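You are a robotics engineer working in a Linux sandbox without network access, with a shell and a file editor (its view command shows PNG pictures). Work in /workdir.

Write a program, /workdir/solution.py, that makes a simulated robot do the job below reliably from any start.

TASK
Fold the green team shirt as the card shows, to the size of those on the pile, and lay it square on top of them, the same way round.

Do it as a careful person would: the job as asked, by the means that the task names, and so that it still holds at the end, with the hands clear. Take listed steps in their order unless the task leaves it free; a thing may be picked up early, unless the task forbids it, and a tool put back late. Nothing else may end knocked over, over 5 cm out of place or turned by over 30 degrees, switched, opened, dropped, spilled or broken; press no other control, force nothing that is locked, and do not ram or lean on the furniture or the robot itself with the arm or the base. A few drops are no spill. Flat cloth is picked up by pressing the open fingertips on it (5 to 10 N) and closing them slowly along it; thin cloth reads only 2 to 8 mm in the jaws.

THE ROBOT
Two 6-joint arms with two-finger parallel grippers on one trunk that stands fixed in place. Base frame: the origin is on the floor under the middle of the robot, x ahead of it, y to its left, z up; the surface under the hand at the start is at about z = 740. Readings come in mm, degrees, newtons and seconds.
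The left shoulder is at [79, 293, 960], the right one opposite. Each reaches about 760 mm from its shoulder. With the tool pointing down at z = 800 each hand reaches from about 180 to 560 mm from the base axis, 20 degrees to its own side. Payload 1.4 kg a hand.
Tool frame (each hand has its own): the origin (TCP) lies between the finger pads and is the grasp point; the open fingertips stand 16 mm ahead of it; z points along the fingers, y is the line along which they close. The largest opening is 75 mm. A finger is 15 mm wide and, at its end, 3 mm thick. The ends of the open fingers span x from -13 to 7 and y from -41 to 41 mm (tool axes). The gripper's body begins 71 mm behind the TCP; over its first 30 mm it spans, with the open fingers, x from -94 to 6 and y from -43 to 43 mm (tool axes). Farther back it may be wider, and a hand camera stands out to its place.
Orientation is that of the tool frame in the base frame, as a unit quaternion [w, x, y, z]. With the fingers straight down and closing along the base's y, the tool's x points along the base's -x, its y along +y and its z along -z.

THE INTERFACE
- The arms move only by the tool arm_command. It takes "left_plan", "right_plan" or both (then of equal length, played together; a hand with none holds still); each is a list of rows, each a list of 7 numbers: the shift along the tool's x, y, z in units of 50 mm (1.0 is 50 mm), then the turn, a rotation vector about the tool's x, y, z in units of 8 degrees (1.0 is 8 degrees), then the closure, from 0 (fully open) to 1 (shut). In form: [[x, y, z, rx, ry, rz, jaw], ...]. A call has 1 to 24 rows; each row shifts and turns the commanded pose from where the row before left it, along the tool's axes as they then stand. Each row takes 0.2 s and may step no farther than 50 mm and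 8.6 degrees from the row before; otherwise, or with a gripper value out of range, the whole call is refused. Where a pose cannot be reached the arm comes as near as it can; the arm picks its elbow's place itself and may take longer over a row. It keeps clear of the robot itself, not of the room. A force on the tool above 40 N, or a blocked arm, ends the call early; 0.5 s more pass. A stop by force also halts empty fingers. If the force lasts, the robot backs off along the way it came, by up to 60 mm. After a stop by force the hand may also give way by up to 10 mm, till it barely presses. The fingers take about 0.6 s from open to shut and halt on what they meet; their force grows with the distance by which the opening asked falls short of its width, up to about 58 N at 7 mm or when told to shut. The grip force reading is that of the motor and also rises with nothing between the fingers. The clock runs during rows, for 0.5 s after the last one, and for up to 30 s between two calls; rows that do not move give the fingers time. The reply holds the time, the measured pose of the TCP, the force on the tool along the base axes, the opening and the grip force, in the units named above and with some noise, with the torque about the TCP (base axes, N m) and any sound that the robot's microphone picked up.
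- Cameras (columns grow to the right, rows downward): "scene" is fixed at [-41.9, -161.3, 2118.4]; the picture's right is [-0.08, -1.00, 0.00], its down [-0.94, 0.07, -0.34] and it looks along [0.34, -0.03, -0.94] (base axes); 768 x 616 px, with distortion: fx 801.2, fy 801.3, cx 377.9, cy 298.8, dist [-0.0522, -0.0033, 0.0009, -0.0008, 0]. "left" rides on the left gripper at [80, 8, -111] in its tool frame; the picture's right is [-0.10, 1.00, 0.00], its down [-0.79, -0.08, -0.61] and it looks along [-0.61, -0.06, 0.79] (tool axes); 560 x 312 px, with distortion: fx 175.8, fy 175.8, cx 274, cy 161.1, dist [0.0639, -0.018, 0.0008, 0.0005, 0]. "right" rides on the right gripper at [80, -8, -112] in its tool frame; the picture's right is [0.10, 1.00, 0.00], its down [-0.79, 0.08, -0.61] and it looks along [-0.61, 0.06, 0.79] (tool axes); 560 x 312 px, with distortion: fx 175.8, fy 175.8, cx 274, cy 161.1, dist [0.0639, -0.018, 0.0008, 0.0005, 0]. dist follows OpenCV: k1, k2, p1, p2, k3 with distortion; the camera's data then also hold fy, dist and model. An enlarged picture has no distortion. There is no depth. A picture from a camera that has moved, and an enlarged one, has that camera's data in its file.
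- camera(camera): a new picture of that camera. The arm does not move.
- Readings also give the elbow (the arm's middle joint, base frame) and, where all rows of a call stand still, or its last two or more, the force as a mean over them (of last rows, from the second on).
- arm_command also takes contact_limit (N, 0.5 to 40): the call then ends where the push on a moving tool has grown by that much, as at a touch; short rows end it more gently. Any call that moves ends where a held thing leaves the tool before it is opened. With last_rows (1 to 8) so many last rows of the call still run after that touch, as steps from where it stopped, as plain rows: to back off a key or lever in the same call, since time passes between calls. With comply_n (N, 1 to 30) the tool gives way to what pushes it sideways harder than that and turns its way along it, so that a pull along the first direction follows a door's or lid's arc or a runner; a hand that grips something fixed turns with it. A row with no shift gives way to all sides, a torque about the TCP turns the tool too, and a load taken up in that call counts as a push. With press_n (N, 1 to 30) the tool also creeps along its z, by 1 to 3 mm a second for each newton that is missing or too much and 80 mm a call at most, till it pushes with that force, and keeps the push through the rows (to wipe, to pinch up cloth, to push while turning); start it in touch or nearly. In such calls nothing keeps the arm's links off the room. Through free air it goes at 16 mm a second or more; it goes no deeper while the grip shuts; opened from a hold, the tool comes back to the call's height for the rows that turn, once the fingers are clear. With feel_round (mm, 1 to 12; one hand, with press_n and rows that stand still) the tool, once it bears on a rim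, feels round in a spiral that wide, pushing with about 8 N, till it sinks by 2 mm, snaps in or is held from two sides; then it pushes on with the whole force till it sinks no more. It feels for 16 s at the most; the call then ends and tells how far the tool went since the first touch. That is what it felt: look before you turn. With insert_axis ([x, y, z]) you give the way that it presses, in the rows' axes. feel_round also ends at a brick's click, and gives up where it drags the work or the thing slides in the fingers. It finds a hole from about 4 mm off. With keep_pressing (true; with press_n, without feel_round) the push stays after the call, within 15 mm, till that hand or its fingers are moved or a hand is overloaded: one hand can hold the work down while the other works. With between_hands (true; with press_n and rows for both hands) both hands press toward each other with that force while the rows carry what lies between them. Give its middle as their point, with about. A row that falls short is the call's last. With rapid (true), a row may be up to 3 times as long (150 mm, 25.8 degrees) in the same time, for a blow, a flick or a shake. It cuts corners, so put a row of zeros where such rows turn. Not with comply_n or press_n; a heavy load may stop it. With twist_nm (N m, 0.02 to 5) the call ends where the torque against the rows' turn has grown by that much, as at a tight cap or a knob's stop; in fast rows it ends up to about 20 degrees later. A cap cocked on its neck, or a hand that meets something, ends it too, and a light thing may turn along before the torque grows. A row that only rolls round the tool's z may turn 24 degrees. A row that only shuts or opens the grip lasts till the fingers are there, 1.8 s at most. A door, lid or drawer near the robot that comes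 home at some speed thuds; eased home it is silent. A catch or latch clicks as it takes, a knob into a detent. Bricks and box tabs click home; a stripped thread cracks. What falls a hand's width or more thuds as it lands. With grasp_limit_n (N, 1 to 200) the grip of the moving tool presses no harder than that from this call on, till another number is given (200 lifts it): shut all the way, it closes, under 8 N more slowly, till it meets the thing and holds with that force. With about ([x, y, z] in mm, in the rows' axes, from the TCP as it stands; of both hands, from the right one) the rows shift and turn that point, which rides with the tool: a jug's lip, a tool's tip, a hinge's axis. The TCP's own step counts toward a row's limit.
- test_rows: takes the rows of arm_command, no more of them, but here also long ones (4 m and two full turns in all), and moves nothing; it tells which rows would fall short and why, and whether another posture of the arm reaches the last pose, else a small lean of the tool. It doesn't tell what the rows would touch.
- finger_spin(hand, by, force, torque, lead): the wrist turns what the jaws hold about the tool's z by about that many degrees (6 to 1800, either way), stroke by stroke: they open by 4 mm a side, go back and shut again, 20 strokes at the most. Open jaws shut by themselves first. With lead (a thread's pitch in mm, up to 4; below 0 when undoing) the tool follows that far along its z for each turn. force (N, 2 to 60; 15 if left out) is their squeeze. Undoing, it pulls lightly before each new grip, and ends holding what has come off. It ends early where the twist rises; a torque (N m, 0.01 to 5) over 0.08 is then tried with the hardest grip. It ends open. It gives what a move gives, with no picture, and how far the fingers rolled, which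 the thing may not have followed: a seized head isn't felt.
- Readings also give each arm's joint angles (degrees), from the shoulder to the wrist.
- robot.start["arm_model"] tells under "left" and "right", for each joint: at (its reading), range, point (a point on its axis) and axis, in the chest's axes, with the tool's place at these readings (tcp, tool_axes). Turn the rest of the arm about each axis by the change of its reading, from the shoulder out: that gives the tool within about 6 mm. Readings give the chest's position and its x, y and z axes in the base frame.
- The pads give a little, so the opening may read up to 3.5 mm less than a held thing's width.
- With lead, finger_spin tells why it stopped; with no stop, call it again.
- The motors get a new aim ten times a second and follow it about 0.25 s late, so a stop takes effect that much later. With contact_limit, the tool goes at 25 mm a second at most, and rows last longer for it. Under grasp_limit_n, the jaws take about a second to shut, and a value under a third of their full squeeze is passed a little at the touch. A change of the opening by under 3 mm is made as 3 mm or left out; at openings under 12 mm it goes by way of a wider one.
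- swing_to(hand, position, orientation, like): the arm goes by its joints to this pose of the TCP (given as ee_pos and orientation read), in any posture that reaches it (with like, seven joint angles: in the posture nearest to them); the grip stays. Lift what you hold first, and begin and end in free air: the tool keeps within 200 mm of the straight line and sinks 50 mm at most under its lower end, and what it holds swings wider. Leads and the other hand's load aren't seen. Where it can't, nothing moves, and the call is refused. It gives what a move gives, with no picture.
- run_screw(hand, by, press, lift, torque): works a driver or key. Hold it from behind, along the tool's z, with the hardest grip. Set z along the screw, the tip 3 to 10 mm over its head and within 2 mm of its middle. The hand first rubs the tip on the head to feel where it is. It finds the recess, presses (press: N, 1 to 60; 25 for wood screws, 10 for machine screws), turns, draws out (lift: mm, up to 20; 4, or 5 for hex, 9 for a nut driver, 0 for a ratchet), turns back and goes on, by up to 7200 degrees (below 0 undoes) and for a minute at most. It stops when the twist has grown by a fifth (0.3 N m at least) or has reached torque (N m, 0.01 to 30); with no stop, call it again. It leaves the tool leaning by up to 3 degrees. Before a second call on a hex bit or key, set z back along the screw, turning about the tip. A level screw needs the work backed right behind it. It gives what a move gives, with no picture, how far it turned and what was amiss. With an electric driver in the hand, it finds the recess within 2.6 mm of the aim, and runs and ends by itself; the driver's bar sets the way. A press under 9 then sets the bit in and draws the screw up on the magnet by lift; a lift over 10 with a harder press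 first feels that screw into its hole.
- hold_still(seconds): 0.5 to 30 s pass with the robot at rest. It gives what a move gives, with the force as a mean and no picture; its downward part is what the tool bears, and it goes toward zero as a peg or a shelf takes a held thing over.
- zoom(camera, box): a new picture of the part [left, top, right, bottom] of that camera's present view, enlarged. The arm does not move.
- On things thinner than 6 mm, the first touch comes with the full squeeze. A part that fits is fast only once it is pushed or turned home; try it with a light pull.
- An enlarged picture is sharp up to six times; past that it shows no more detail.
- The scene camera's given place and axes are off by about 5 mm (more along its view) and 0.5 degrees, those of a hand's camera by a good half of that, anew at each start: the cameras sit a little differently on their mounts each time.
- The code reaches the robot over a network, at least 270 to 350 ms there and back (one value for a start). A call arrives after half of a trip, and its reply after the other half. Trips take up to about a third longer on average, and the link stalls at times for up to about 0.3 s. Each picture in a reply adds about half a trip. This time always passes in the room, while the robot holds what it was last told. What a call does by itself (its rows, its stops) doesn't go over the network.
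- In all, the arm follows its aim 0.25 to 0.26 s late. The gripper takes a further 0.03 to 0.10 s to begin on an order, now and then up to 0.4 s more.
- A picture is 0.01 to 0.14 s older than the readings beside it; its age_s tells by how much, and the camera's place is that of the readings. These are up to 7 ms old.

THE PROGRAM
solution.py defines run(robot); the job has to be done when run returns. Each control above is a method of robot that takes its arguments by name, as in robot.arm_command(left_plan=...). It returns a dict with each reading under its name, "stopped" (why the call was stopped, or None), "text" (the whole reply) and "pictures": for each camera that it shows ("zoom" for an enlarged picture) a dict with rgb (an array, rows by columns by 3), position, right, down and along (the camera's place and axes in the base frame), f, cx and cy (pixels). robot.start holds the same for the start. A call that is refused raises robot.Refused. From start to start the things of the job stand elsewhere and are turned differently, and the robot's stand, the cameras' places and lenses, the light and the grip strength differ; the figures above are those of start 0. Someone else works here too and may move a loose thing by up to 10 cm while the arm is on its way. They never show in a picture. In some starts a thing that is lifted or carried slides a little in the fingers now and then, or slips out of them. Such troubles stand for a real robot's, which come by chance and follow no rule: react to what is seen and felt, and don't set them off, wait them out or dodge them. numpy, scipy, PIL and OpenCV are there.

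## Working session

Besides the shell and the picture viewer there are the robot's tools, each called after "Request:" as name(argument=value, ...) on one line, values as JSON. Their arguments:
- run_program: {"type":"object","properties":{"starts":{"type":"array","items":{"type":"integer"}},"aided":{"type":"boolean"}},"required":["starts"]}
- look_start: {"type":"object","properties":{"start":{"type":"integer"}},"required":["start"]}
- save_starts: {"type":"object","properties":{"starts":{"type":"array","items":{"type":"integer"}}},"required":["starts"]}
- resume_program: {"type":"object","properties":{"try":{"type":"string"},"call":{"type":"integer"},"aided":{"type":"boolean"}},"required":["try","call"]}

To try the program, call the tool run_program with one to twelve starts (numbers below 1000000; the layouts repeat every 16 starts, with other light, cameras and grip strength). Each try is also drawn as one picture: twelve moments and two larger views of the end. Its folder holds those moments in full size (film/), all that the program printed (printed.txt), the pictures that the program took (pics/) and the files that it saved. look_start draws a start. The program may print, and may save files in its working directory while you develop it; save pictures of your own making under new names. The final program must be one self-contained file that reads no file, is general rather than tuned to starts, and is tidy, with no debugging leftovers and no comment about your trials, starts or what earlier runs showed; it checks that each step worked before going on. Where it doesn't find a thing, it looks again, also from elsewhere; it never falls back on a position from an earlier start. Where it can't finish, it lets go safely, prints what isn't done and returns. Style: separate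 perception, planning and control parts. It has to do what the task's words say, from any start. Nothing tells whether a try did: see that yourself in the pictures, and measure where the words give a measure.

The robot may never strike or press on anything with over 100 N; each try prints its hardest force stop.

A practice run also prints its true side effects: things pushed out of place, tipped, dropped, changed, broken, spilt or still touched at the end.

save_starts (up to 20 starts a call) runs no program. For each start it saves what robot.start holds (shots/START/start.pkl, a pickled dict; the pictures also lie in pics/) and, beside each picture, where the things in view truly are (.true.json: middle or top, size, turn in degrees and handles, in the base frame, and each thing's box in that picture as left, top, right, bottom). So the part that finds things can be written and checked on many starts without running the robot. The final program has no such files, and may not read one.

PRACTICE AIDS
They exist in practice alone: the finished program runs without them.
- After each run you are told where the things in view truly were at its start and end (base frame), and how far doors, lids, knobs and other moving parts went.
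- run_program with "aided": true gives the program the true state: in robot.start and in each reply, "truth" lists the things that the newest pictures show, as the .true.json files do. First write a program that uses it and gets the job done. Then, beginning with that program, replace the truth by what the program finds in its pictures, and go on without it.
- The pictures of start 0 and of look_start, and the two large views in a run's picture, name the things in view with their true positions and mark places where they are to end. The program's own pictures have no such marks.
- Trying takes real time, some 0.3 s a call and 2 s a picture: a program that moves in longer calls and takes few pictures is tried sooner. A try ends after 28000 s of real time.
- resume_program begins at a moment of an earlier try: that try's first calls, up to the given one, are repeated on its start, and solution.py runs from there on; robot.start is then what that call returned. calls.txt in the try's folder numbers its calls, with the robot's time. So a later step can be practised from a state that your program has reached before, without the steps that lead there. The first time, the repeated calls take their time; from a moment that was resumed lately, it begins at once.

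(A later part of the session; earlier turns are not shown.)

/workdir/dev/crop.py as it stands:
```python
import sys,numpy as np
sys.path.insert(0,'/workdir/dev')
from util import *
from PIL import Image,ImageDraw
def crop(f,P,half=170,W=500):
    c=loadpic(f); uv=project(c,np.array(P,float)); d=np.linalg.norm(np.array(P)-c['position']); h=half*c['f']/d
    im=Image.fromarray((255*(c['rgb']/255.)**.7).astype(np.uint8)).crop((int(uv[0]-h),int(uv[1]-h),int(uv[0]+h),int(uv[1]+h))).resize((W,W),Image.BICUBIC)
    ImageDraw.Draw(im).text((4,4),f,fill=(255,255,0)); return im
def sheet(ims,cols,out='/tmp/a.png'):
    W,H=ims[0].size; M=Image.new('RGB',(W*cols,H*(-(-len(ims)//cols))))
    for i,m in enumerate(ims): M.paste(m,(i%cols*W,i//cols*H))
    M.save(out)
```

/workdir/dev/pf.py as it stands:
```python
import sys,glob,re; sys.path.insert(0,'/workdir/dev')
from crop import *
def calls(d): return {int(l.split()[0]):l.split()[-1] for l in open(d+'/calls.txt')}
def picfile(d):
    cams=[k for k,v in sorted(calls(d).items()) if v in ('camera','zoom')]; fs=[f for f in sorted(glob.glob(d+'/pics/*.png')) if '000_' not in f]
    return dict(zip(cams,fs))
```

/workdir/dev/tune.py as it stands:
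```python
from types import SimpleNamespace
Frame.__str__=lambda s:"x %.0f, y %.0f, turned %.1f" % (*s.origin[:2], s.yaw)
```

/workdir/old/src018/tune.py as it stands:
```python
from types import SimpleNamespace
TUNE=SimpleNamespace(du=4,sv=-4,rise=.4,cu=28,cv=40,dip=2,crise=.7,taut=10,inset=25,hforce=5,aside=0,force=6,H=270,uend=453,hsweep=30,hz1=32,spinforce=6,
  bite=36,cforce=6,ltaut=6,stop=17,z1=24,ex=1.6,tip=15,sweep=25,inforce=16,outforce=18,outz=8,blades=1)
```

```bash
cd /workdir; cat src/d_control.py
```

```text
# ----------------------------------------------------------------- control

PARK = {hand: Pose(np.array([300.0, 480.0 * s, 980.0]), orient((20 * s, 10, 0)), OPEN)
        for hand, s in SIDE.items()}
REST = {hand: Pose(np.array([320.0, 100.0 + 160 * s, 980.0]), orient((0, 0, 0)), OPEN)
        for hand, s in SIDE.items()}
MOST_ROWS = 24
EMPTY = 0.9                                   # shut fingers that read less hold nothing
SHORTFALL = re.compile(r"(left|right) hand out of reach.*?row (\d+).*?short by ([\d.]+) mm")


class Stopped(Exception):
    """A move ended early, or the fingers are empty."""


def plan_rows(start, path):
    """The rows of arm_command that lead from a pose along a path."""
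    return [[float(x) for x in (*a.axes.T @ (b.position - a.position) / 50,
                                *turn_between(a.axes, b.axes) / 8,
                                np.clip(1 - b.gap / OPEN, 0, 1))]
            for a, b in zip([start] + path, path)]


class Body:
    """The robot's arms and cameras, driven in true poses rather than readings."""

    def __init__(self, robot):
        self.robot, self.state = robot, robot.start
        self.arms = {hand: Arm(hand) for hand in SIDE}
        self.aims = {hand: self._reading(hand) for hand in SIDE}
        self.cameras = {"scene": SceneCamera()}
        for hand, arm in self.arms.items():
            self.cameras[hand] = HandCamera(arm, self.aims[hand], self.state["pictures"][hand])

    def _reading(self, hand):
        w, x, y, z = self.state[hand + "_orientation"]
        return Pose(np.array(self.state[hand + "_ee_pos"], float),
                    Rotation.from_quat([x, y, z, w]).as_matrix(), self.opening(hand))

    def _true(self, hand, pose):
        return Pose(*self.arms[hand].pose(inverse(hand, pose.position, pose.axes)[0]), pose.gap)

    def _motor(self, hand, pose):
        return Pose(*forward(hand, self.arms[hand].joints(pose.position, pose.axes)), pose.gap)

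    def aim(self, hand):
        """Where the hand was last sent."""
        return self._true(hand, self.aims[hand])

    def pose(self, hand):
        """Where the hand has got to."""
        return self._true(hand, self._reading(hand))

    def opening(self, hand):
        return float(self.state[hand + "_opening"])

    def look(self, *names):
        return [View(self.cameras[name], self.robot.camera(camera=name)["pictures"][name])
                for name in names]

    def reaches(self, paths):
        """Whether the robot itself finds every pose of these paths in reach."""
        plans = {hand + "_plan": plan_rows(self.aims[hand], [self._motor(hand, p) for p in path])
                 for hand, path in paths.items()}
        return "fall short" not in self.robot.test_rows(**plans)["text"]

    def _steps(self, goals):
        """Lead each hand through its motor poses in steps that fit in a row."""
        steps = {hand: [self.aims[hand]] for hand in goals}
        for k in range(max(map(len, goals.values()))):
            ends = {hand: path[min(k, len(path) - 1)] for hand, path in goals.items()}
            rows = max(rows_between(steps[hand][-1], ends[hand]) for hand in goals)
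            for hand in goals:
                steps[hand] += line(steps[hand][-1], ends[hand], rows)
        return {hand: path[1:] for hand, path in steps.items()}

    def play(self, paths):
        """Run the hands' paths together; raise Stopped if they end early.

        A few poses that are barely out of reach are passed over.
        """
        goals = {hand: [self._motor(hand, pose) for pose in path] for hand, path in paths.items()}
        missed = 0.0
        while any(goals.values()):
            steps = self._steps(goals)
            total = max(map(len, steps.values()))
            count = int(np.ceil(total / np.ceil(total / MOST_ROWS)))
            self.state = self.robot.arm_command(**{
                hand + "_plan": plan_rows(self.aims[hand], steps[hand][:count]) for hand in paths})
            short = {}
            for hand, row, distance in SHORTFALL.findall(self.state["text"]):
                short[hand], count = float(distance), min(count, int(row))
            for hand in paths:
                self.aims[hand] = steps[hand][count - 1]
                if self.state["stopped"] or hand in short:
                    self.aims[hand] = self._reading(hand)._replace(gap=self.aims[hand].gap)
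            missed += sum(distance + 5 for distance in short.values())
            if self.state["stopped"] or missed > 80:
                raise Stopped(self.state["stopped"] or "a pose was out of reach")
            goals = {hand: steps[hand][count:] for hand in paths}

    def swings(self, goals):
        """Paths of equal length that take the hands to these poses."""
        rows = max(rows_between(self.aim(hand), goal, 42, 7.5) for hand, goal in goals.items())
        return {hand: swing(self.arms[hand], self.aim(hand), goal, rows)
                for hand, goal in goals.items()}

    def go(self, goals):
        self.play(self.swings(goals))

    def hover(self, grips):
        """Bring the opened fingers to just above their pinches."""
        paths = self.swings({grip.arm.hand: grip.approach()[0] for grip in grips})
        self.play({grip.arm.hand: paths[grip.arm.hand] + grip.approach() for grip in grips})

    def pinch(self, grips, force):
        """Press the open fingers down and close them on the cloth."""
        self.play({grip.arm.hand: grip.closing(force) for grip in grips})
        for grip in grips:
            if self.opening(grip.arm.hand) < EMPTY:
                raise Stopped(f"the {grip.arm.hand} hand holds no cloth")

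    def stroke(self, plan, amends=0):
        """Press the fingers on the cloth and draw them along a path.

        The soft arm lags under a load; amends is how often that is made up for.
        """
        arm, path, force, touch, _ = plan
        hand, first, last = arm.hand, path[0], shifted(path[-1], 4 * UP)
        above = raised(arm, first)
        self.go({hand: above, OTHER[hand]: PARK[OTHER[hand]]})
        down = [pressed(arm, pose, force, touch) for pose in path]
        self.play({hand: line(above, first, 4) + line(first, down[0], 2) + down + down[-1:]})
        for _ in range(amends):
            lag = (touching(last, touch) - touching(self.pose(hand), touch)) * [1, 1, 0]
            if 4 < norm(lag) < 60:
                self.play({hand: line(self.aim(hand), shifted(self.aim(hand), lag), 3)})
        self.play({hand: line(self.aim(hand), down[-1], 2) + line(down[-1], last, 2)
                   + line(last, raised(arm, last), 3)})

    def flip(self, plan):
        """Pinch part of the shirt, turn it over and let it go."""
        hand = plan.grip.arm.hand
        self.go({OTHER[hand]: PARK[OTHER[hand]]})
        self.hover([plan.grip])
        self.pinch([plan.grip], plan.force)
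        self.play({hand: line(self.aim(hand), plan.carry[0], 2) + plan.carry[1:] + plan.release})

    def take_edge(self, edge, bite, width, force):
        """Pinch an edge near both its ends, leaning no more than the arms need."""
        for lean in leans_apart(width):
            grips = plan_edge_grips(self.arms, edge, bite, width, lean)
            if self.reaches({hand: [shifted(pose, -8 * SIDE[hand] * edge.v)
                                    for pose in (g.pose(70), g.pose(30), g.pose(), g.pose(8, 0))]
                             for hand, g in grips.items()}):
                break
        self.hover(grips.values())
        self.pinch(grips.values(), force)
        return grips

    @contextmanager
    def attempt(self):
        """Let go if what is done within is stopped, so that it can be tried anew."""
        try:
            yield
        except Stopped as trouble:
            print("Letting go:", trouble)
            self.let_go()

    def let_go(self):
        """Lower what the hands hold, open them, and lift them clear as far as they go."""
        eased = {}
        for hand in SIDE:
            here = shifted(self.pose(hand), 12 * UP, self.aim(hand).gap)
            holding = here.gap < EMPTY < self.opening(hand)
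            eased[hand] = [shifted(here, holding * min(TABLE + 125 - here.position[2], 0) * UP)] * 2
        with suppress(Stopped, self.robot.Refused):
            self.play(eased)
        for hand in SIDE:
            with suppress(Stopped, self.robot.Refused):
                self.play({hand: [shifted(self.aim(hand), gap=max(self.aim(hand).gap, 40.0))] * 4})
        for hand in SIDE:
            opened = self.aim(hand)
            clear = shifted(opened, UP * max(TABLE + 170 - opened.position[2], 0))
            inward = -heading(bearing(clear.position - BASE[hand]))
            for _ in range(12):
                if inverse(hand, clear.position, clear.axes)[1] < 12:
                    clear = shifted(clear, 8 * inward)
            with suppress(Stopped, self.robot.Refused):
                self.play({hand: line(opened, clear, 6)})
```

```bash
cd /workdir; cat src/e_job.py
```

```text
# ----------------------------------------------------------------- the job

SURVEY = [                  # x, y, z, yaw, lean, roll of the left hand; mirrored
    (310, 240, 974, -15, -12, 0), (400, 150, 874, 25, 5, -15), (470, 150, 864, -80, 18, 12),
    (330, 170, 884, -85, -10, 0), (300, 230, 954, -45, 25, -14), (390, 260, 969, 10, 12, 18),
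    (320, 140, 859, -10, -15, 10), (300, 300, 984, 25, -20, 0),
]
PILE_PRINT = np.array([-34.0, 1.0])           # the disc from a piled shirt's middle
DOUBT = 8.0                                   # the most that a fit may leave
TOLERANCE = 25.0
STRIP = (180.0, 210.0, 200.0)                 # the likely widths with the sides in
TRIES = 3
ALL_LAYERS = 5.3                              # the least opening with hem and shoulders in the jaws

# What goes in on each side: station is the u from which it is looked at, and
# patch a place (u, v) that it covers as long as it lies out.
Part = namedtuple("Part", "name station patch outline size leeway planner")
PARTS = [Part("corners", 100, (12, 145), flank_outline, (), (), plan_corner),
         Part("sleeves", 260, (300, 170), sleeve_outline, SWING, (20, 20, 8), plan_sleeve)]


class Job:
    def __init__(self, robot):
        self.body = Body(robot)
        self.arms = self.body.arms
        self.pile = None                      # the frame of its top, without the green shirt
        self.laid = None                      # the frame of that shirt, once it lies there
        self.faults = []

    # Looking

    def look(self, *names):
        """New views, with the pile left out of what counts as the shirt."""
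        return self.without_pile(self.body.look(*names))

    def without_pile(self, views):
        for view in views:
            view.hide(stack_corners(self.pile, 22, self.pile.origin[2] - TABLE + 5))
        return views

    def look_from(self, spots, scene=True):
        """Send hands to a point each, at about the given angles, and look."""
        goals = {}
        for hand, (point, wish) in spots.items():
            angles, = steer(self.arms[hand], point, wish, [(10, 3), (6, 6), (8, 4)])
            goals[hand] = placed(point, orient(angles))
        self.body.go(goals)
        return self.body.look(*goals, *["scene"] * scene)

    def find_pile(self, views):
        """Take the pile's place from the print on its top shirt, if that shows."""
        near, radius = (self.pile.origin, 170) if self.pile else ((400, 0), 900)
        top = self.pile.origin[2] if self.pile else TABLE + 3 * FOLDED[2]
        mark = locate_print(views, top, near, radius)
        if mark:
            top = TABLE + FOLDED[2] * max(round((mark.origin[2] - TABLE) / FOLDED[2]), 1)
            mark = locate_print(views, top, near, radius, doubt=0.5)
        if mark:
            self.pile = mark.moved(*-PILE_PRINT)
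        return mark is not None

    def survey(self):
        """Find the spread shirt and the pile, and the errors of arms and cameras."""
        for attempt in range(TRIES):
            views = []
            for x, y, z, yaw, lean, roll in SURVEY:
                spots = {hand: ((x + 15 * attempt, y * s, z), (yaw * s, lean, roll * s))
                         for hand, s in SIDE.items()}
                views += self.look_from(spots, scene=False)
            self.body.go(PARK)
            views += self.body.look("scene", *SIDE)
            self.pile = None
            if not self.find_pile(views):
                continue
            rough, _ = search(cloth_map(self.without_pile(views), RIM), spread_outline(),
                              np.arange(-180, 180, 6), (300, 0), 450)
            shirt = fit_outline(views, rough, spread_outline, calibrate=True,
                                gates=(35, 28, 22, 17, 13, 10, 7, 5, 4, 4)).frame
            self.find_pile(views)
            if sorted(bare_area(view, shirt, spread_outline()) for view in views[:-3])[-2] < 25:
                return shirt
        raise GiveUp("I did not find the spread shirt and the pile")

    def refind(self, views, frame, shape, size=(), leeway=(), height=RIM, turn=15, radius=120):
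        """Fit an outline anew near where it was last known to lie."""
        rough, _ = search(cloth_map(views, height), shape(size),
                          frame.yaw + np.arange(-turn, turn + 1, 3), frame.origin, radius)
        return fit_outline(views, rough, shape, size, leeway, height,
                           gates=(25, 20, 14, 9, 6, 5, 4))

    def look_over(self, shirt, u):
        """Views from above both sides of the shirt, so far from its hem."""
        spots = {hand: (shirt.at(u, 150 * s, 220), (shirt.yaw - 20 * s, -5, 0))
                 for hand, s in SIDE.items()}
        return self.without_pile(self.look_from(spots))

    def find_spread(self, shirt):
        for attempt in range(TRIES):
            fit = self.refind(self.look_over(shirt, 110 + 60 * attempt), shirt, spread_outline)
            if fit.doubt < DOUBT:
                return fit.frame
        return self.survey()

    def find_strip(self, shirt):
        """The shirt with its sides in, seen from above and from beside the hem."""
        for station in 130 + 30 * np.arange(TRIES):
            above, beside = {}, {}
            for hand, s in SIDE.items():
                above[hand] = shirt.at(station, 140 * s, 215), (shirt.yaw - 25 * s, -5, 0)
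                beside[hand] = shirt.at(70, 135 * s, 140), (shirt.yaw - 90 * s, 22, 0)
            views = self.without_pile(self.look_from(above) + self.look_from(beside, scene=False))
            strip = self.refind(views, shirt, strip_outline, STRIP, (30, 30, 30), TABLE + 9)
            if strip.doubt < DOUBT:
                return strip
            shirt = strip.frame
        raise GiveUp("I lost sight of the shirt with its sides in")

    def find_packet(self, guess, size, turn):
        """The folded shirt on the table, turned by no more than that from a guess."""
        for attempt in range(TRIES):
            x, y, _ = guess.origin
            spots = {hand: ((x - 40, y + 135 * s, TABLE + 190 + 25 * attempt), (-55 * s, 0, 0))
                     for hand, s in SIDE.items()}
            packet = self.refind(self.without_pile(self.look_from(spots)), guess, packet_outline,
                                 size, (15, 15), TABLE + 13, turn)
            if packet.doubt < DOUBT:
                return packet
            guess = packet.frame
        raise GiveUp("I lost sight of the folded shirt")

    def look_at_print(self, pile, higher):
        """Views of the top of the pile from close by, with both hands if they reach."""
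        spots = {hand: (pile.at(-25, 105 * s, 150 + higher), (pile.yaw - 90 * s, 18, 0))
                 for hand, s in SIDE.items()}
        if norm(spots["left"][0] - BASE["left"]) < 620:
            return self.look_from(spots)
        views = []
        self.body.go({"left": PARK["left"]})
        for u, v, z, yaw in ((-40, 70, 170, -35), (-20, -30, 150, 25)):
            point = pile.at(u, v, z + higher)
            point[0] = max(point[0], 300)
            wish = (bearing(point - BASE["right"]) + yaw, -20, 0)
            views += self.look_from({"right": (point, wish)}, scene=not views)
        return views

    def check_pile(self):
        for attempt in range(TRIES):
            if self.find_pile(self.look_at_print(self.pile, 25 * attempt)):
                return
        raise GiveUp("I lost sight of the pile")

    def glance_at_pile(self):
        """Follow the pile if the fixed camera shows that it has been moved."""
        known = self.pile
        if self.find_pile(self.body.look("scene")) and norm(known.uv(self.pile.origin)) < 20:
            self.pile = known

    def find_laid(self, pile):
        """The frame of the shirt that lies on the pile, from its print."""
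        for attempt in range(TRIES):
            views = self.look_at_print(pile, 25 * attempt)
            mark = locate_print(views, pile.origin[2] + 25, pile.origin, 180, 6)
            if mark:
                laid = mark.moved(*-PILE_PRINT)
                if juts_out(views, laid):
                    self.faults.append("the shirt and the pile do not lie on one another")
                return laid
        raise GiveUp("no chest print shows on top of the pile")

    # Steps

    def bring_within_reach(self, shirt):
        for _ in range(TRIES):
            shift = choose_shift(self.arms, shirt)
            if norm(shift) < 10:
                break
            with self.body.attempt():
                self.body.stroke(plan_slide(self.arms, shirt, shift))
            shirt = self.find_spread(shirt.moved(*shift))
        return shirt

    def fold_in(self, shirt, part):
        """Turn a part of the shirt in on both sides, looking again after each."""
        tried = dict.fromkeys((1, -1), 0)
        for attempt in range(2 * len(KNACKS)):
            views = self.look_over(shirt, part.station + 10 * (attempt % 4))
            out = [s for s in (1, -1)
                   if covered(views, shirt, np.multiply(part.patch, [1, s]), (35, 25 * s)) > 0.3]
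            if not out:
                return shirt
            side = out[0]
            fit = fit_outline(views, shirt, lambda size: part.outline(side, size), part.size,
                              part.leeway, gates=(25, 20, 14, 9, 6, 4, 4))
            if fit.doubt < DOUBT:
                shirt, knack = fit.frame, KNACKS[tried[side] % len(KNACKS)]
                with self.body.attempt():
                    self.body.flip(best_plan(part.planner, self.arms, shirt, side, fit.size, knack))
                tried[side] += 1
        raise GiveUp(f"the {part.name} did not go in")

    def take_hem(self, shirt):
        """Pinch the hem of the strip, first sliding it away if it lies too near."""
        for attempt in range(1 + TRIES):
            strip = self.find_strip(shirt)
            shirt, width = strip.frame, strip.size[0]
            with self.body.attempt():
                if attempt < 2 and edge_room(self.arms, shirt, HEM_BITE, width) < -2:
                    shirt = shirt.moved(35)
                    self.body.stroke(plan_slide(self.arms, strip.frame, np.array([35.0, 0.0])))
                else:
                    return strip, self.body.take_edge(shirt, HEM_BITE, width, 5 + attempt)
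        raise GiveUp("I could not take hold of the hem")

    def fold_hem(self, shirt):
        strip, grips = self.take_hem(shirt)
        lift, drawn = plan_hem_lift(grips, strip.frame)
        self.body.play(lift)
        seen = fit_outline(self.look("scene", *SIDE), drawn, lambda _: collar_outline(strip.size),
                           height=TABLE + 5, gates=(35, 25, 18, 12, 8, 6))
        drawn = seen.frame if seen.doubt < 2 * DOUBT else drawn
        self.body.play(plan_hem_fold(grips, strip.frame, drawn))
        packet = self.find_packet(drawn.moved(COLLAR_TIP - FOLDED[0] / 2), FOLDED[:2], 9)
        if abs(packet.size - FOLDED[:2]).max() > TOLERANCE:
            self.faults.append("the folded shirt measures {:.0f} by {:.0f} mm".format(*packet.size))
        return packet

    def turn_packet(self, packet, place):
        """Turn the packet round on the table, out of the way of the pile's place."""
        goal = choose_turning_place(place)
        for _ in range(TRIES):
            left, right = (plan_spin(arm, packet.frame, goal) for arm in self.arms.values())
            self.body.stroke(left if left.room > min(right.room, ROOM - 3) - 1 else right)
            packet = self.find_packet(goal, packet.size, 36)
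            if (abs(wrap(packet.frame.yaw - goal.yaw)) < 25 and clearance(packet.frame, place) > 30
                    and edge_room(self.arms, collar_edge(packet), COLLAR_BITE) > 0):
                return packet
        raise GiveUp("the packet did not turn round")

    def fetch_pile(self, place):
        """Slide the pile to where both hands reach it."""
        for _ in range(TRIES):
            if lay_room(self.arms, self.pile) >= 3:
                return
            with self.body.attempt():
                self.body.stroke(plan_drag(self.arms["right"], self.pile, place, 0, 16), 2)
                self.pile = place
            self.check_pile()
        if lay_room(self.arms, self.pile) < 0:
            raise GiveUp("the pile did not come within reach")

    def take_collar(self, packet):
        """Pinch hem and shoulders together, and see that no layer stays behind."""
        for attempt in range(TRIES):
            packet = self.find_packet(packet.frame, packet.size, 15)
            edge, width = collar_edge(packet), max(packet.size[1], NARROW_COLLAR)
            bite = COLLAR_BITE._replace(tilt=COLLAR_BITE.tilt + 2 * attempt)
            with self.body.attempt():
                grips = self.body.take_edge(edge, bite, width, 6 + 2 * attempt)
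                if attempt < TRIES - 1 and min(map(self.body.opening, SIDE)) < ALL_LAYERS:
                    self.body.play(plan_put_back(grips, edge, 0))
                    continue
                self.body.play(plan_peel(grips, edge))
                views = self.look(*SIDE)
                if all(covered(views, edge, (10, 25 * s), (35, 55 * s)) < 0.3 for s in (1, -1)):
                    return edge, grips, width
                self.body.play(plan_put_back(grips, edge, 6))
        raise GiveUp("I could not take hold of the folded shirt")

    def see_hang(self, edge, grips, width):
        """Trail the held packet on the table, where it shows how it hangs from the fingers."""
        self.body.play(plan_trail(grips, edge))
        fold = fit_outline(self.look(*SIDE), edge.moved(TRAIL_END[0] - TRAIL), fold_outline,
                           [width], [12], TABLE + 13, gates=(35, 25, 18, 12, 8, 6, 5))
        if fold.doubt > DOUBT:
            return EVEN
        return measure_hang(fold.frame, {hand: touching(self.body.pose(hand)) for hand in SIDE})

    def lay_on_pile(self, packet):
        edge, grips, width = self.take_collar(packet)
        hang = self.see_hang(edge, grips, width)
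        self.glance_at_pile()
        self.body.play(plan_lay(grips, edge, self.pile, hang))
        with self.body.attempt():
            self.body.stroke(plan_smoothing(self.arms, self.pile))
        self.laid = self.find_laid(self.pile)
        offset = abs(self.pile.uv(self.laid.origin)).max()
        skew = abs(wrap(self.laid.yaw - self.pile.yaw))
        if offset > TOLERANCE or skew > 10:
            self.faults.append(f"the shirt lies {offset:.0f} mm and {skew:.0f} degrees off")

    def return_pile(self, home):
        """Slide the pile back, going by the print of whichever shirt is on top."""
        for attempt in range(1 + TRIES):
            distance, turn = norm(home.uv(self.pile.origin)), abs(wrap(home.yaw - self.pile.yaw))
            if distance < 15 + 5 * attempt and turn < 15:
                return
            if attempt == TRIES:
                raise GiveUp(f"the pile stands {distance:.0f} mm from its place")
            with self.body.attempt():
                height = 8 if self.laid else 0
                self.body.stroke(plan_drag(self.arms["right"], self.pile, home, height, 18), 2)
            if self.laid:
                offset, skew = self.laid.uv(self.pile.origin), wrap(self.pile.yaw - self.laid.yaw)
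                self.laid = self.find_laid(home)
                self.pile = Frame(self.laid.at(*offset), self.laid.yaw + skew, home.origin[2])
            else:
                self.pile = home
                self.check_pile()

    @contextmanager
    def stage(self):
        """Note what keeps the steps within from their end, and let go."""
        try:
            yield
        except (GiveUp, Stopped, self.body.robot.Refused) as trouble:
            self.faults.append(str(trouble))
            self.body.let_go()

    def do(self):
        home = None
        with self.stage():
            shirt = self.bring_within_reach(self.survey())
            for part in PARTS:
                shirt = self.fold_in(shirt, part)
            packet = self.fold_hem(shirt)
            place = choose_pile_place(self.arms, self.pile)
            packet = self.turn_packet(packet, place)
            self.check_pile()
            home = self.pile
            self.fetch_pile(place)
            self.lay_on_pile(packet)
        with self.stage():
            if home:
                self.return_pile(home)
            self.body.go(REST)


def run(robot):
    job = Job(robot)
    job.do()
    for fault in dict.fromkeys(job.faults):
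        print("Not done:", fault)
    if not job.faults:
        print("The shirt lies folded on the pile.")
```

Request:
run_program(starts=[400,401,402,403,404,405,406,407,408,409,410,411])

```text
start 400: the program ran to its end; ended at 277 s after 145 calls; force stops 0; side effects: none; picture: runs/029_start400/film.png
truly, at the start (base frame, mm): green team shirt middle [499.0, 65.0, 742.0], its own corners (two of the hem, then the upper outer ends) [[241.0, -119.0, 742.0], [238.0, 246.0, 743.0], [624.0, 341.0, 743.0], [628.0, -208.0, 743.0]], the middle of its top edge [723.0, 67.0, 742.0], 100% lying open; folded team shirt middle [334.0, -324.0, 792.0], turned -103.0 degrees; folded team shirt middle [335.0, -340.0, 771.0], turned -101.0 degrees; folded team shirt middle [342.0, -333.0, 750.0], turned -104.0 degrees
truly, at the end (base frame, mm): green team shirt middle [331.0, -316.0, 813.0], its own corners (two of the hem, then the upper outer ends) [[435.0, -315.0, 811.0], [428.0, -383.0, 808.0], [356.0, -321.0, 810.0], [327.0, -346.0, 809.0]], the middle of its top edge [448.0, -342.0, 805.0], 29% lying open; folded team shirt middle [337.0, -322.0, 792.0], turned -101.0 degrees; folded team shirt middle [338.0, -337.0, 771.0], turned -100.0 degrees; folded team shirt middle [345.0, -332.0, 750.0], turned -103.0 degrees
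The shirt lies folded on the pile.

start 401: the program ran to its end; ended at 277 s after 147 calls; force stops 0; side effects: none; picture: runs/029_start401/film.png
truly, at the start (base frame, mm): green team shirt middle [518.0, 131.0, 742.0], its own corners (two of the hem, then the upper outer ends) [[255.0, -47.0, 742.0], [261.0, 318.0, 743.0], [649.0, 403.0, 743.0], [640.0, -146.0, 743.0]], the middle of its top edge [742.0, 127.0, 742.0], 100% lying open; folded team shirt middle [454.0, -311.0, 792.0], turned -87.0 degrees; folded team shirt middle [461.0, -314.0, 771.0], turned -86.0 degrees; folded team shirt middle [465.0, -310.0, 750.0], turned -88.0 degrees
truly, at the end (base frame, mm): green team shirt middle [432.0, -293.0, 814.0], its own corners (two of the hem, then the upper outer ends) [[541.0, -260.0, 819.0], [546.0, -302.0, 813.0], [438.0, -252.0, 815.0], [442.0, -320.0, 807.0]], the middle of its top edge [537.0, -286.0, 818.0], 27% lying open; folded team shirt middle [448.0, -299.0, 792.0], turned -85.0 degrees; folded team shirt middle [455.0, -300.0, 771.0], turned -84.0 degrees; folded team shirt middle [460.0, -296.0, 750.0], turned -86.0 degrees
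The shirt lies folded on the pile.

start 402: the program ran to its end; ended at 300 s after 157 calls; force stops 0; side effects: none; picture: runs/029_start402/film.png
truly, at the start (base frame, mm): green team shirt middle [453.0, -38.0, 742.0], its own corners (two of the hem, then the upper outer ends) [[177.0, -195.0, 742.0], [212.0, 169.0, 743.0], [606.0, 223.0, 743.0], [553.0, -323.0, 743.0]], the middle of its top edge [676.0, -59.0, 742.0], 100% lying open; folded team shirt middle [411.0, -517.0, 792.0], turned -69.0 degrees; folded team shirt middle [417.0, -522.0, 771.0], turned -68.0 degrees; folded team shirt middle [420.0, -512.0, 750.0], turned -70.0 degrees
truly, at the end (base frame, mm): green team shirt middle [405.0, -496.0, 814.0], its own corners (two of the hem, then the upper outer ends) [[506.0, -446.0, 811.0], [533.0, -490.0, 817.0], [401.0, -450.0, 818.0], [438.0, -530.0, 813.0]], the middle of its top edge [513.0, -463.0, 813.0], 27% lying open
The shirt lies folded on the pile.

start 403: the program ran to its end; ended at 269 s after 149 calls; force stops 0; side effects: none; picture: runs/029_start403/film.png
truly, at the start (base frame, mm): green team shirt middle [498.0, 71.0, 742.0], its own corners (two of the hem, then the upper outer ends) [[249.0, -127.0, 742.0], [228.0, 238.0, 743.0], [609.0, 352.0, 743.0], [641.0, -196.0, 743.0]], the middle of its top edge [722.0, 83.0, 742.0], 100% lying open
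truly, at the end (base frame, mm): green team shirt middle [448.0, -397.0, 813.0], its own corners (two of the hem, then the upper outer ends) [[544.0, -405.0, 811.0], [551.0, -462.0, 814.0], [461.0, -381.0, 811.0], [443.0, -416.0, 808.0]], the middle of its top edge [550.0, -417.0, 818.0], 28% lying open; folded team shirt middle [461.0, -404.0, 792.0], turned -101.0 degrees; folded team shirt middle [462.0, -419.0, 771.0], turned -100.0 degrees; folded team shirt middle [468.0, -414.0, 750.0], turned -103.0 degrees
The shirt lies folded on the pile.

start 404: the program ran to its end; ended at 303 s after 163 calls; force stops 0; side effects: none; picture: runs/029_start404/film.png
truly, at the start (base frame, mm): green team shirt middle [478.0, 63.0, 742.0], its own corners (two of the hem, then the upper outer ends) [[261.0, -169.0, 742.0], [186.0, 188.0, 743.0], [545.0, 358.0, 743.0], [659.0, -179.0, 743.0]], the middle of its top edge [697.0, 109.0, 742.0], 100% lying open; folded team shirt middle [355.0, -439.0, 792.0], turned -119.0 degrees; folded team shirt middle [354.0, -442.0, 771.0], turned -118.0 degrees
truly, at the end (base frame, mm): green team shirt middle [358.0, -419.0, 813.0], its own corners (two of the hem, then the upper outer ends) [[474.0, -453.0, 812.0], [443.0, -495.0, 813.0], [390.0, -412.0, 812.0], [354.0, -463.0, 812.0]], the middle of its top edge [460.0, -471.0, 820.0], 27% lying open; folded team shirt middle [354.0, -420.0, 792.0], turned -116.0 degrees; folded team shirt middle [354.0, -425.0, 771.0], turned -115.0 degrees; folded team shirt middle [361.0, -420.0, 750.0], turned -117.0 degrees
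The shirt lies folded on the pile.

start 405: the program ran to its end; ended at 281 s after 151 calls; force stops 0; side effects: none; picture: runs/029_start405/film.png
truly, at the start (base frame, mm): green team shirt middle [455.0, 145.0, 742.0], its own corners (two of the hem, then the upper outer ends) [[210.0, -57.0, 742.0], [182.0, 307.0, 743.0], [560.0, 428.0, 743.0], [603.0, -119.0, 743.0]], the middle of its top edge [678.0, 162.0, 742.0], 100% lying open; folded team shirt middle [323.0, -308.0, 792.0], turned -100.0 degrees; folded team shirt middle [324.0, -322.0, 771.0], turned -99.0 degrees; folded team shirt middle [331.0, -318.0, 750.0], turned -102.0 degrees
truly, at the end (base frame, mm): green team shirt middle [325.0, -297.0, 813.0], its own corners (two of the hem, then the upper outer ends) [[443.0, -286.0, 814.0], [430.0, -348.0, 810.0], [339.0, -255.0, 816.0], [328.0, -351.0, 812.0]], the middle of its top edge [441.0, -316.0, 816.0], 26% lying open; folded team shirt middle [329.0, -302.0, 792.0], turned -99.0 degrees; folded team shirt middle [330.0, -315.0, 771.0], turned -98.0 degrees; folded team shirt middle [337.0, -312.0, 750.0], turned -100.0 degrees
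The shirt lies folded on the pile.

start 406: the program ran to its end; ended at 303 s after 163 calls; force stops 0; side effects: none; picture: runs/029_start406/film.png
truly, at the start (base frame, mm): green team shirt middle [483.0, 32.0, 742.0], its own corners (two of the hem, then the upper outer ends) [[206.0, -124.0, 742.0], [243.0, 239.0, 743.0], [636.0, 293.0, 743.0], [582.0, -253.0, 742.0]], the middle of its top edge [706.0, 10.0, 742.0], 100% lying open; folded team shirt middle [406.0, -473.0, 792.0], turned -91.0 degrees; folded team shirt middle [409.0, -480.0, 771.0], turned -90.0 degrees; folded team shirt middle [414.0, -476.0, 750.0], turned -93.0 degrees
truly, at the end (base frame, mm): green team shirt middle [397.0, -463.0, 813.0], its own corners (two of the hem, then the upper outer ends) [[498.0, -436.0, 811.0], [522.0, -479.0, 817.0], [414.0, -443.0, 812.0], [408.0, -491.0, 812.0]], the middle of its top edge [504.0, -461.0, 810.0], 28% lying open
The shirt lies folded on the pile.

start 407: the program ran to its end; ended at 296 s after 150 calls; force stops 0; side effects: none; picture: runs/029_start407/film.png
truly, at the start (base frame, mm): green team shirt middle [459.0, 166.0, 742.0], its own corners (two of the hem, then the upper outer ends) [[170.0, 34.0, 742.0], [237.0, 392.0, 743.0], [634.0, 412.0, 743.0], [533.0, -128.0, 743.0]], the middle of its top edge [679.0, 124.0, 742.0], 100% lying open; folded team shirt middle [320.0, -271.0, 792.0], turned -101.0 degrees; folded team shirt middle [321.0, -286.0, 771.0], turned -100.0 degrees; folded team shirt middle [327.0, -280.0, 750.0], turned -103.0 degrees
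truly, at the end (base frame, mm): green team shirt middle [324.0, -274.0, 813.0], its own corners (two of the hem, then the upper outer ends) [[440.0, -275.0, 823.0], [429.0, -319.0, 821.0], [336.0, -265.0, 811.0], [337.0, -319.0, 812.0]], the middle of its top edge [435.0, -293.0, 821.0], 27% lying open; folded team shirt middle [326.0, -269.0, 792.0], turned -101.0 degrees; folded team shirt middle [327.0, -284.0, 771.0], turned -99.0 degrees; folded team shirt middle [334.0, -279.0, 750.0], turned -102.0 degrees
The shirt lies folded on the pile.

start 408: the program ran to its end; ended at 280 s after 147 calls; force stops 0; side effects: none; picture: runs/029_start408/film.png
truly, at the start (base frame, mm): green team shirt middle [540.0, 71.0, 742.0], its own corners (two of the hem, then the upper outer ends) [[291.0, -126.0, 742.0], [270.0, 238.0, 743.0], [651.0, 352.0, 743.0], [682.0, -196.0, 743.0]], the middle of its top edge [764.0, 83.0, 742.0], 100% lying open; folded team shirt middle [434.0, -356.0, 792.0], turned -112.0 degrees; folded team shirt middle [433.0, -365.0, 771.0], turned -111.0 degrees; folded team shirt middle [441.0, -359.0, 750.0], turned -113.0 degrees
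truly, at the end (base frame, mm): green team shirt middle [431.0, -345.0, 812.0], its own corners (two of the hem, then the upper outer ends) [[549.0, -366.0, 812.0], [528.0, -406.0, 816.0], [462.0, -322.0, 815.0], [444.0, -357.0, 807.0]], the middle of its top edge [528.0, -385.0, 820.0], 28% lying open; folded team shirt middle [432.0, -345.0, 792.0], turned -110.0 degrees; folded team shirt middle [432.0, -355.0, 771.0], turned -109.0 degrees; folded team shirt middle [439.0, -349.0, 750.0], turned -112.0 degrees
The shirt lies folded on the pile.

start 409: the program ran to its end; ended at 277 s after 148 calls; force stops 0; side effects: none; picture: runs/029_start409/film.png
truly, at the start (base frame, mm): green team shirt middle [540.0, 155.0, 742.0], its own corners (two of the hem, then the upper outer ends) [[249.0, 27.0, 742.0], [321.0, 385.0, 743.0], [718.0, 400.0, 743.0], [611.0, -139.0, 743.0]], the middle of its top edge [759.0, 112.0, 742.0], 100% lying open; folded team shirt middle [418.0, -345.0, 792.0], turned -89.0 degrees; folded team shirt middle [424.0, -350.0, 771.0], turned -88.0 degrees; folded team shirt middle [426.0, -346.0, 750.0], turned -91.0 degrees
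truly, at the end (base frame, mm): green team shirt middle [402.0, -337.0, 813.0], its own corners (two of the hem, then the upper outer ends) [[514.0, -308.0, 817.0], [519.0, -364.0, 811.0], [405.0, -295.0, 815.0], [413.0, -365.0, 808.0]], the middle of its top edge [511.0, -339.0, 822.0], 27% lying open; folded team shirt middle [413.0, -337.0, 792.0], turned -88.0 degrees; folded team shirt middle [420.0, -341.0, 771.0], turned -87.0 degrees; folded team shirt middle [423.0, -337.0, 750.0], turned -90.0 degrees
The shirt lies folded on the pile.

start 410: the program ran to its end; ended at 299 s after 159 calls; force stops 0; side effects: none; picture: runs/029_start410/film.png
truly, at the start (base frame, mm): green team shirt middle [519.0, 63.0, 742.0], its own corners (two of the hem, then the upper outer ends) [[314.0, -179.0, 742.0], [221.0, 173.0, 743.0], [571.0, 361.0, 743.0], [712.0, -170.0, 743.0]], the middle of its top edge [735.0, 121.0, 742.0], 100% lying open; folded team shirt middle [361.0, -353.0, 792.0], turned -88.0 degrees; folded team shirt middle [368.0, -358.0, 771.0], turned -87.0 degrees; folded team shirt middle [370.0, -354.0, 750.0], turned -90.0 degrees
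truly, at the end (base frame, mm): green team shirt middle [374.0, -349.0, 813.0], its own corners (two of the hem, then the upper outer ends) [[480.0, -285.0, 818.0], [466.0, -368.0, 815.0], [397.0, -347.0, 811.0], [374.0, -388.0, 811.0]], the middle of its top edge [488.0, -337.0, 796.0], 27% lying open; folded team shirt middle [363.0, -353.0, 792.0], turned -87.0 degrees; folded team shirt middle [370.0, -357.0, 771.0], turned -86.0 degrees; folded team shirt middle [374.0, -353.0, 750.0], turned -89.0 degrees
Not done: the shirt lies 42 mm and 7 degrees off
Not done: the shirt and the pile do not lie on one another

start 411: the program ran to its end; ended at 292 s after 156 calls; force stops 0; side effects: none; picture: runs/029_start411/film.png
truly, at the start (base frame, mm): green team shirt middle [460.0, -67.0, 742.0], its own corners (two of the hem, then the upper outer ends) [[199.0, -248.0, 742.0], [201.0, 117.0, 743.0], [588.0, 207.0, 743.0], [585.0, -342.0, 743.0]], the middle of its top edge [684.0, -68.0, 742.0], 100% lying open; folded team shirt middle [393.0, -559.0, 792.0], turned -62.0 degrees; folded team shirt middle [399.0, -564.0, 771.0], turned -61.0 degrees; folded team shirt middle [401.0, -556.0, 750.0], turned -64.0 degrees
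truly, at the end (base frame, mm): green team shirt middle [384.0, -562.0, 813.0], its own corners (two of the hem, then the upper outer ends) [[497.0, -481.0, 813.0], [502.0, -542.0, 817.0], [355.0, -520.0, 815.0], [399.0, -567.0, 807.0]], the middle of its top edge [483.0, -526.0, 813.0], 28% lying open
The shirt lies folded on the pile.
```

```bash
cd /workdir; cp solution.py old/solution029.py; ls runs/029_start400 runs/029_start400/film; ls runs/029_start400/pics | tail -8; cat dev/laid.py | head -60
```

```text
runs/029_start400:
calls.txt
film
film.png
pics
printed.txt
solution.py

runs/029_start400/film:
00_0s.png
01_23s.png
02_37s.png
03_64s.png
04_83s.png
05_106s.png
06_125s.png
07_147s.png
08_171s.png
09_202s.png
10_250s.png
11_277s.png
160_scene.json
160_scene.png
168_left.json
168_left.png
169_right.json
169_right.png
170_scene.json
170_scene.png
"""python dev/laid.py run which(0 first look, -1 last) cols k... : top views of the laid shirt in the true pile frame"""
exec(open('/workdir/dev/replay.py').read())
run,which,cols=sys.argv[1],int(sys.argv[2]),int(sys.argv[3]); ks=sys.argv[4:] or sorted((d.split('start')[1] for d in glob.glob(f'/workdir/runs/{run}_start*')),key=int)
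ims=[]; res=float(os.environ.get('RES',.8)); H=160
for k in ks:
    R=Run(f'/workdir/runs/{run}_start{k}'); st=R.steps('find_laid')
    if not st: continue
    a,b,F,_=st[which]; V=R.views(a,b,False)
    piles=re.findall(r'    pile x (-?\d+), y (-?\d+), turned (-?[\d.]+)',R.L); x,y,t=map(float,piles[-1]); P=Frame((x,y),t,802) if which==0 else Frame(F.origin,F.yaw,802)
    U,W=np.meshgrid(np.arange(H,-H,-res),np.arange(H,-H,-res),indexing='ij'); G=P.at(U,W,18)
    T=[topview(v,P,820,H,H,res)[0].astype(float) for v in V]
    good=[v.from_above((v.rgb.max(-1)>0).astype(np.float32),G)*(.05+v.from_above((v.cloth|v.table|(v.rgb[...,0]>130)).astype(np.float32),G)) for v in V]
    score=[g*(1+.3*np.sign(W*P.uv(v.place()[0])[1])) if v.camera.spread.size>6 else g*.5 for g,v in zip(good,V)]
    T=[np.clip(t*225/np.percentile(t[t.sum(-1)>0].reshape(-1,3),93,axis=0),0,255) for t in T]
    im=np.ascontiguousarray(np.choose(np.argmax(score,0)[...,None],T).astype(np.uint8)); px=lambda uv:np.c_[(H-uv[:,1])/res,(H-uv[:,0])/res]
    cv2.polylines(im,[px(CORNERS*FOLDED[:2]/2).astype(np.int32)],True,(255,0,0),1)
    im=Image.fromarray(im); ImageDraw.Draw(im).text((3,3),f"{k} "+(re.findall('VARIANT (.*)',R.L) or [''])[0],fill=(255,0,0)); ims.append(im)
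w,h=ims[0].size; o=Image.new('RGB',(cols*w,h*-(-len(ims)//cols)))
for i,im in enumerate(ims): o.paste(im,((i%cols)*w,(i//cols)*h))
o.save('/tmp/a.png')
```

View /workdir/runs/029_start410/film.png

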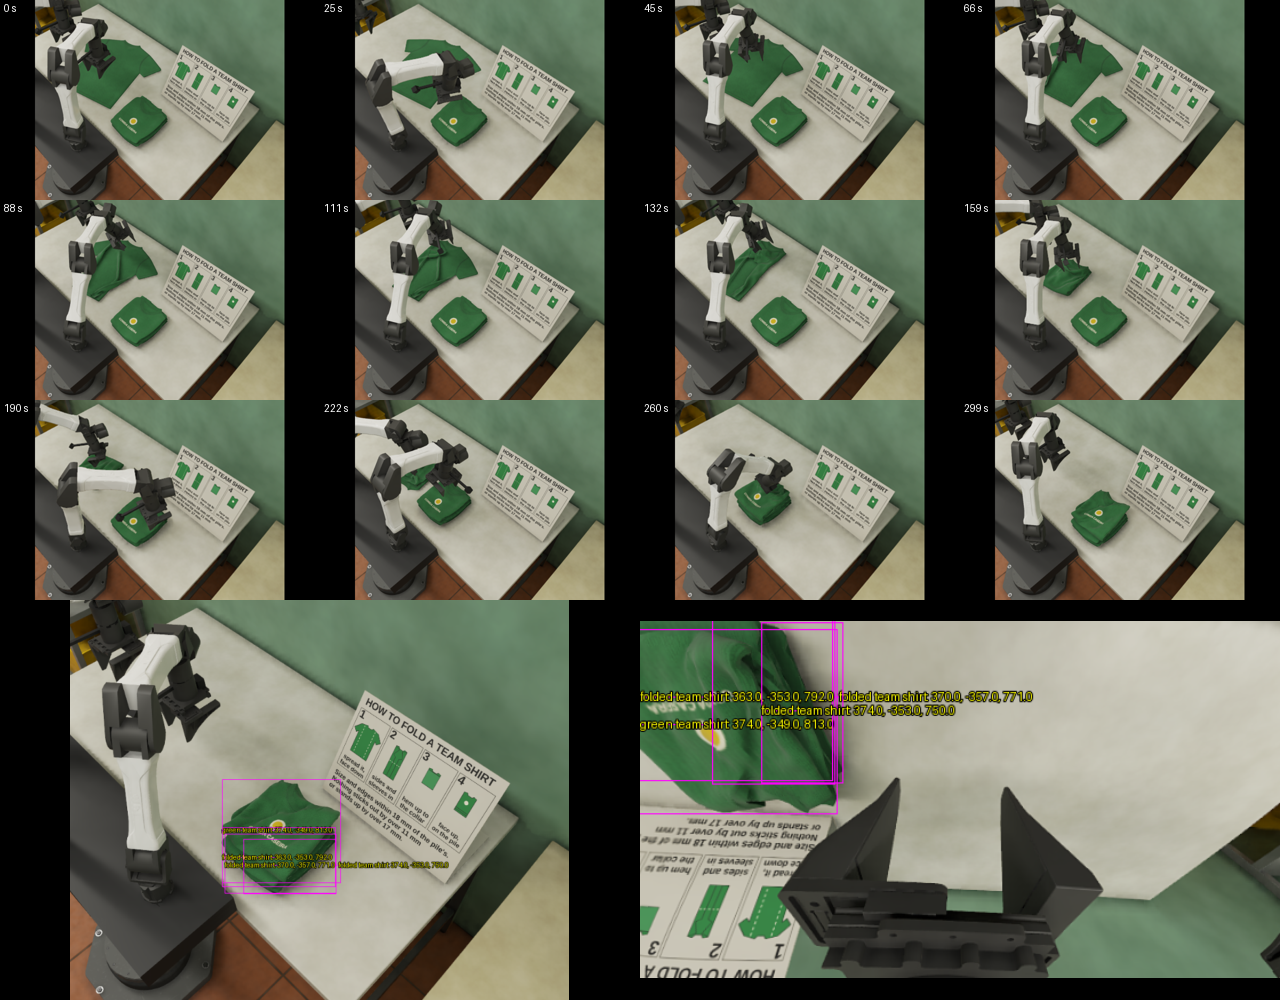

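```bash
cd /workdir; ls runs/029_start410/pics | grep png | tr '\n' ' '; echo; cat runs/029_start410/calls.txt | cut -c1-110 | tail -75; cat dev/replay.py
```

```text
000_left.png 000_right.png 000_scene.png 002_left.png 003_right.png 005_left.png 006_right.png 009_left.png 010_right.png 013_left.png 014_right.png 016_left.png 017_right.png 020_left.png 021_right.png 023_left.png 024_right.png 027_left.png 028_right.png 030_scene.png 031_left.png 032_right.png 039_left.png 040_right.png 041_scene.png 043_left.png 044_right.png 045_scene.png 053_left.png 054_right.png 055_scene.png 063_left.png 064_right.png 065_scene.png 067_left.png 068_right.png 069_scene.png 079_left.png 080_right.png 081_scene.png 090_left.png 091_right.png 093_scene.png 095_left.png 096_right.png 097_scene.png 099_left.png 100_right.png 106_scene.png 107_left.png 108_right.png 113_left.png 114_right.png 115_scene.png 122_left.png 123_right.png 124_scene.png 130_left.png 131_right.png 132_scene.png 134_left.png 135_right.png 136_scene.png 144_left.png 145_right.png 146_scene.png 148_left.png 149_right.png 150_scene.png 155_left.png 156_right.png 159_left.png 160_right.png 161_scene.png 170_left.png 171_right.png 172_scene.png 180_left.png 181_right.png 182_scene.png 
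85 139.4 s test_rows
86 141.4 s arm_command
87 145.1 s arm_command
88 148.3 s arm_command
89 148.6 s camera
90 149.1 s camera
91 149.5 s camera
92 153.2 s arm_command
93 156.4 s arm_command
94 158.9 s arm_command
95 159.2 s camera
96 159.7 s camera
97 160.2 s camera
98 163.7 s arm_command
99 168.2 s arm_command
100 172.4 s arm_command
101 174.6 s arm_command
102 178.9 s arm_command
103 179.2 s camera
104 179.7 s camera
105 180.1 s camera
106 183.8 s arm_command
107 187.5 s arm_command
108 189.7 s arm_command
109 193.1 s arm_command
110 193.4 s camera
111 193.9 s camera
112 194.4 s camera
113 197.9 s arm_command
114 198.2 s camera
115 198.7 s camera
116 199.1 s camera
117 203.2 s arm_command
118 206.8 s arm_command
119 211.6 s arm_command
120 213.1 s arm_command
121 215.3 s arm_command
122 220.4 s arm_command
123 220.7 s camera
124 221.2 s camera
125 221.7 s camera
126 224.3 s arm_command
127 224.7 s camera
128 225.1 s camera
129 225.6 s camera
130 226.2 s test_rows
131 229.0 s arm_command
132 232.6 s arm_command
133 234.9 s arm_command
134 235.2 s camera
135 235.6 s camera
136 240.6 s arm_command
137 240.9 s camera
138 241.4 s camera
139 241.9 s camera
140 246.3 s arm_command
141 250.4 s arm_command
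142 254.4 s arm_command
143 259.8 s arm_command
144 263.7 s arm_command
145 265.9 s arm_command
146 271.5 s arm_command
147 271.9 s camera
148 272.4 s camera
149 272.8 s camera
150 278.1 s arm_command
151 283.0 s arm_command
152 284.4 s arm_command
153 286.6 s arm_command
154 290.4 s arm_command
155 294.0 s arm_command
156 294.4 s camera
157 294.8 s camera
158 295.3 s camera
159 299.1 s arm_command
import sys,glob,re,pickle,json,os; sys.path.insert(0,'/workdir/dev')
from pf import *
exec(''.join(open(f).read() for f in sorted(glob.glob('/workdir/src/[a-e]_*.py'))+['/workdir/dev/tune.py']))
np.set_printoptions(precision=1,suppress=True,linewidth=220)
class Run:
    def __init__(s,d):
        s.d=d; s.L=open(d+'/log.txt').read(); s.pf=picfile(d); st=pickle.load(open(d+'/state.pkl','rb'))
        s.arms={h:Arm(h) for h in SIDE}; s.cams={'scene':SceneCamera()}; s.cams['scene'].error[:]=st['errors']['scene']
        for h in SIDE:
            s.arms[h].error[:]=st['errors'][h]; c=HandCamera.__new__(HandCamera); c.arm=s.arms[h]; c.error=c.arm.error; c.offset,c.axes=st['mounts'][h]; s.cams[h]=c
        s.pile=st['pile'] and Frame(st['pile'][0],st['pile'][1],st['pile'][0][2])
    def steps(s,name):
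        out=[]
        for m in re.finditer(name+r' c(\d+)-(\d+).*?-> (.*)',s.L):
            g=re.search(r'x (-?\d+), y (-?\d+), turned (-?[\d.]+)',m.group(3))
            out.append((int(m.group(1)),int(m.group(2)),g and Frame([float(g.group(1)),float(g.group(2))],float(g.group(3))),m.group(3)))
        return out
    def files(s,a,b): return [f for n,f in s.pf.items() if a<n<=b]
    def views(s,a,b,hide=True):
        V=[]
        for f in s.files(a,b):
            n=f[:-4].split('_')[-1]; v=View(s.cams['scene' if n=='zoom' else n],loadpic(f[:-4])); v.file=f; V.append(v)
        if hide: j=Job.__new__(Job); j.pile=s.pile; j.without_pile(V)
        return V
def topview(v,F,z,hu=170,hv=170,res=.8,u0=0):
    U,V=np.meshgrid(np.arange(u0+hu,u0-hu,-res),np.arange(hv,-hv,-res),indexing='ij')
    im=v.from_above(v.rgb,F.at(U,V,z-F.origin[2])); im=(255*(np.clip(im,0,255)/255.)**.7).astype(np.uint8)
    px=lambda uv:np.c_[(hv-uv[:,1])/res,(u0+hu-uv[:,0])/res]
    return np.ascontiguousarray(im),px
```

```bash
cd /workdir; cat > dev/sh.py <<'E'
"""python dev/sh.py dir cols W name... : contact sheet of pictures (brightened)"""
import sys,glob
from PIL import Image,ImageDraw
import numpy as np
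d,cols,W=sys.argv[1],int(sys.argv[2]),int(sys.argv[3]); ims=[]
for n in sys.argv[4:]:
    f=glob.glob(f'{d}/pics/{n}*.png')[0]; im=Image.open(f).convert('RGB')
    if 'scene' in f: im=im.crop((200,60,700,340))
    im=im.resize((W,int(W*.56)),Image.LANCZOS); im=Image.fromarray((255*(np.array(im)/255.)**.7).astype(np.uint8)); ImageDraw.Draw(im).text((3,3),f.split('/')[-1],fill=(255,0,0)); ims.append(im)
w,h=ims[0].size; o=Image.new('RGB',(cols*w,h*-(-len(ims)//cols)))
for i,im in enumerate(ims): o.paste(im,((i%cols)*w,(i//cols)*h))
o.save('/tmp/a.png')
E
python dev/sh.py runs/029_start410 3 560 113 114 115 148 149 150 155 156 161 159 160 172 170 171 182; cat dev/pf.py; cat runs/029_start410/pics/170_left.json | head -c 900
```

```text
import sys,glob,re; sys.path.insert(0,'/workdir/dev')
from crop import *
def calls(d): return {int(l.split()[0]):l.split()[-1] for l in open(d+'/calls.txt')}
def picfile(d):
    cams=[k for k,v in sorted(calls(d).items()) if v in ('camera','zoom')]; fs=[f for f in sorted(glob.glob(d+'/pics/*.png')) if '000_' not in f]
    return dict(zip(cams,fs))
{"position": [350.9, -5.9, 1051.6], "right": [0.9696, -0.1005, 0.2233], "down": [-0.2437, -0.484, 0.8404], "along": [0.0236, -0.8693, -0.4937], "f": 175.8, "cx": 274.0, "cy": 161.1, "fy": 175.8, "dist": [0.0639, -0.018, 0.0008, 0.0005, 0], "model": "radial", "age_s": 0.138}
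```

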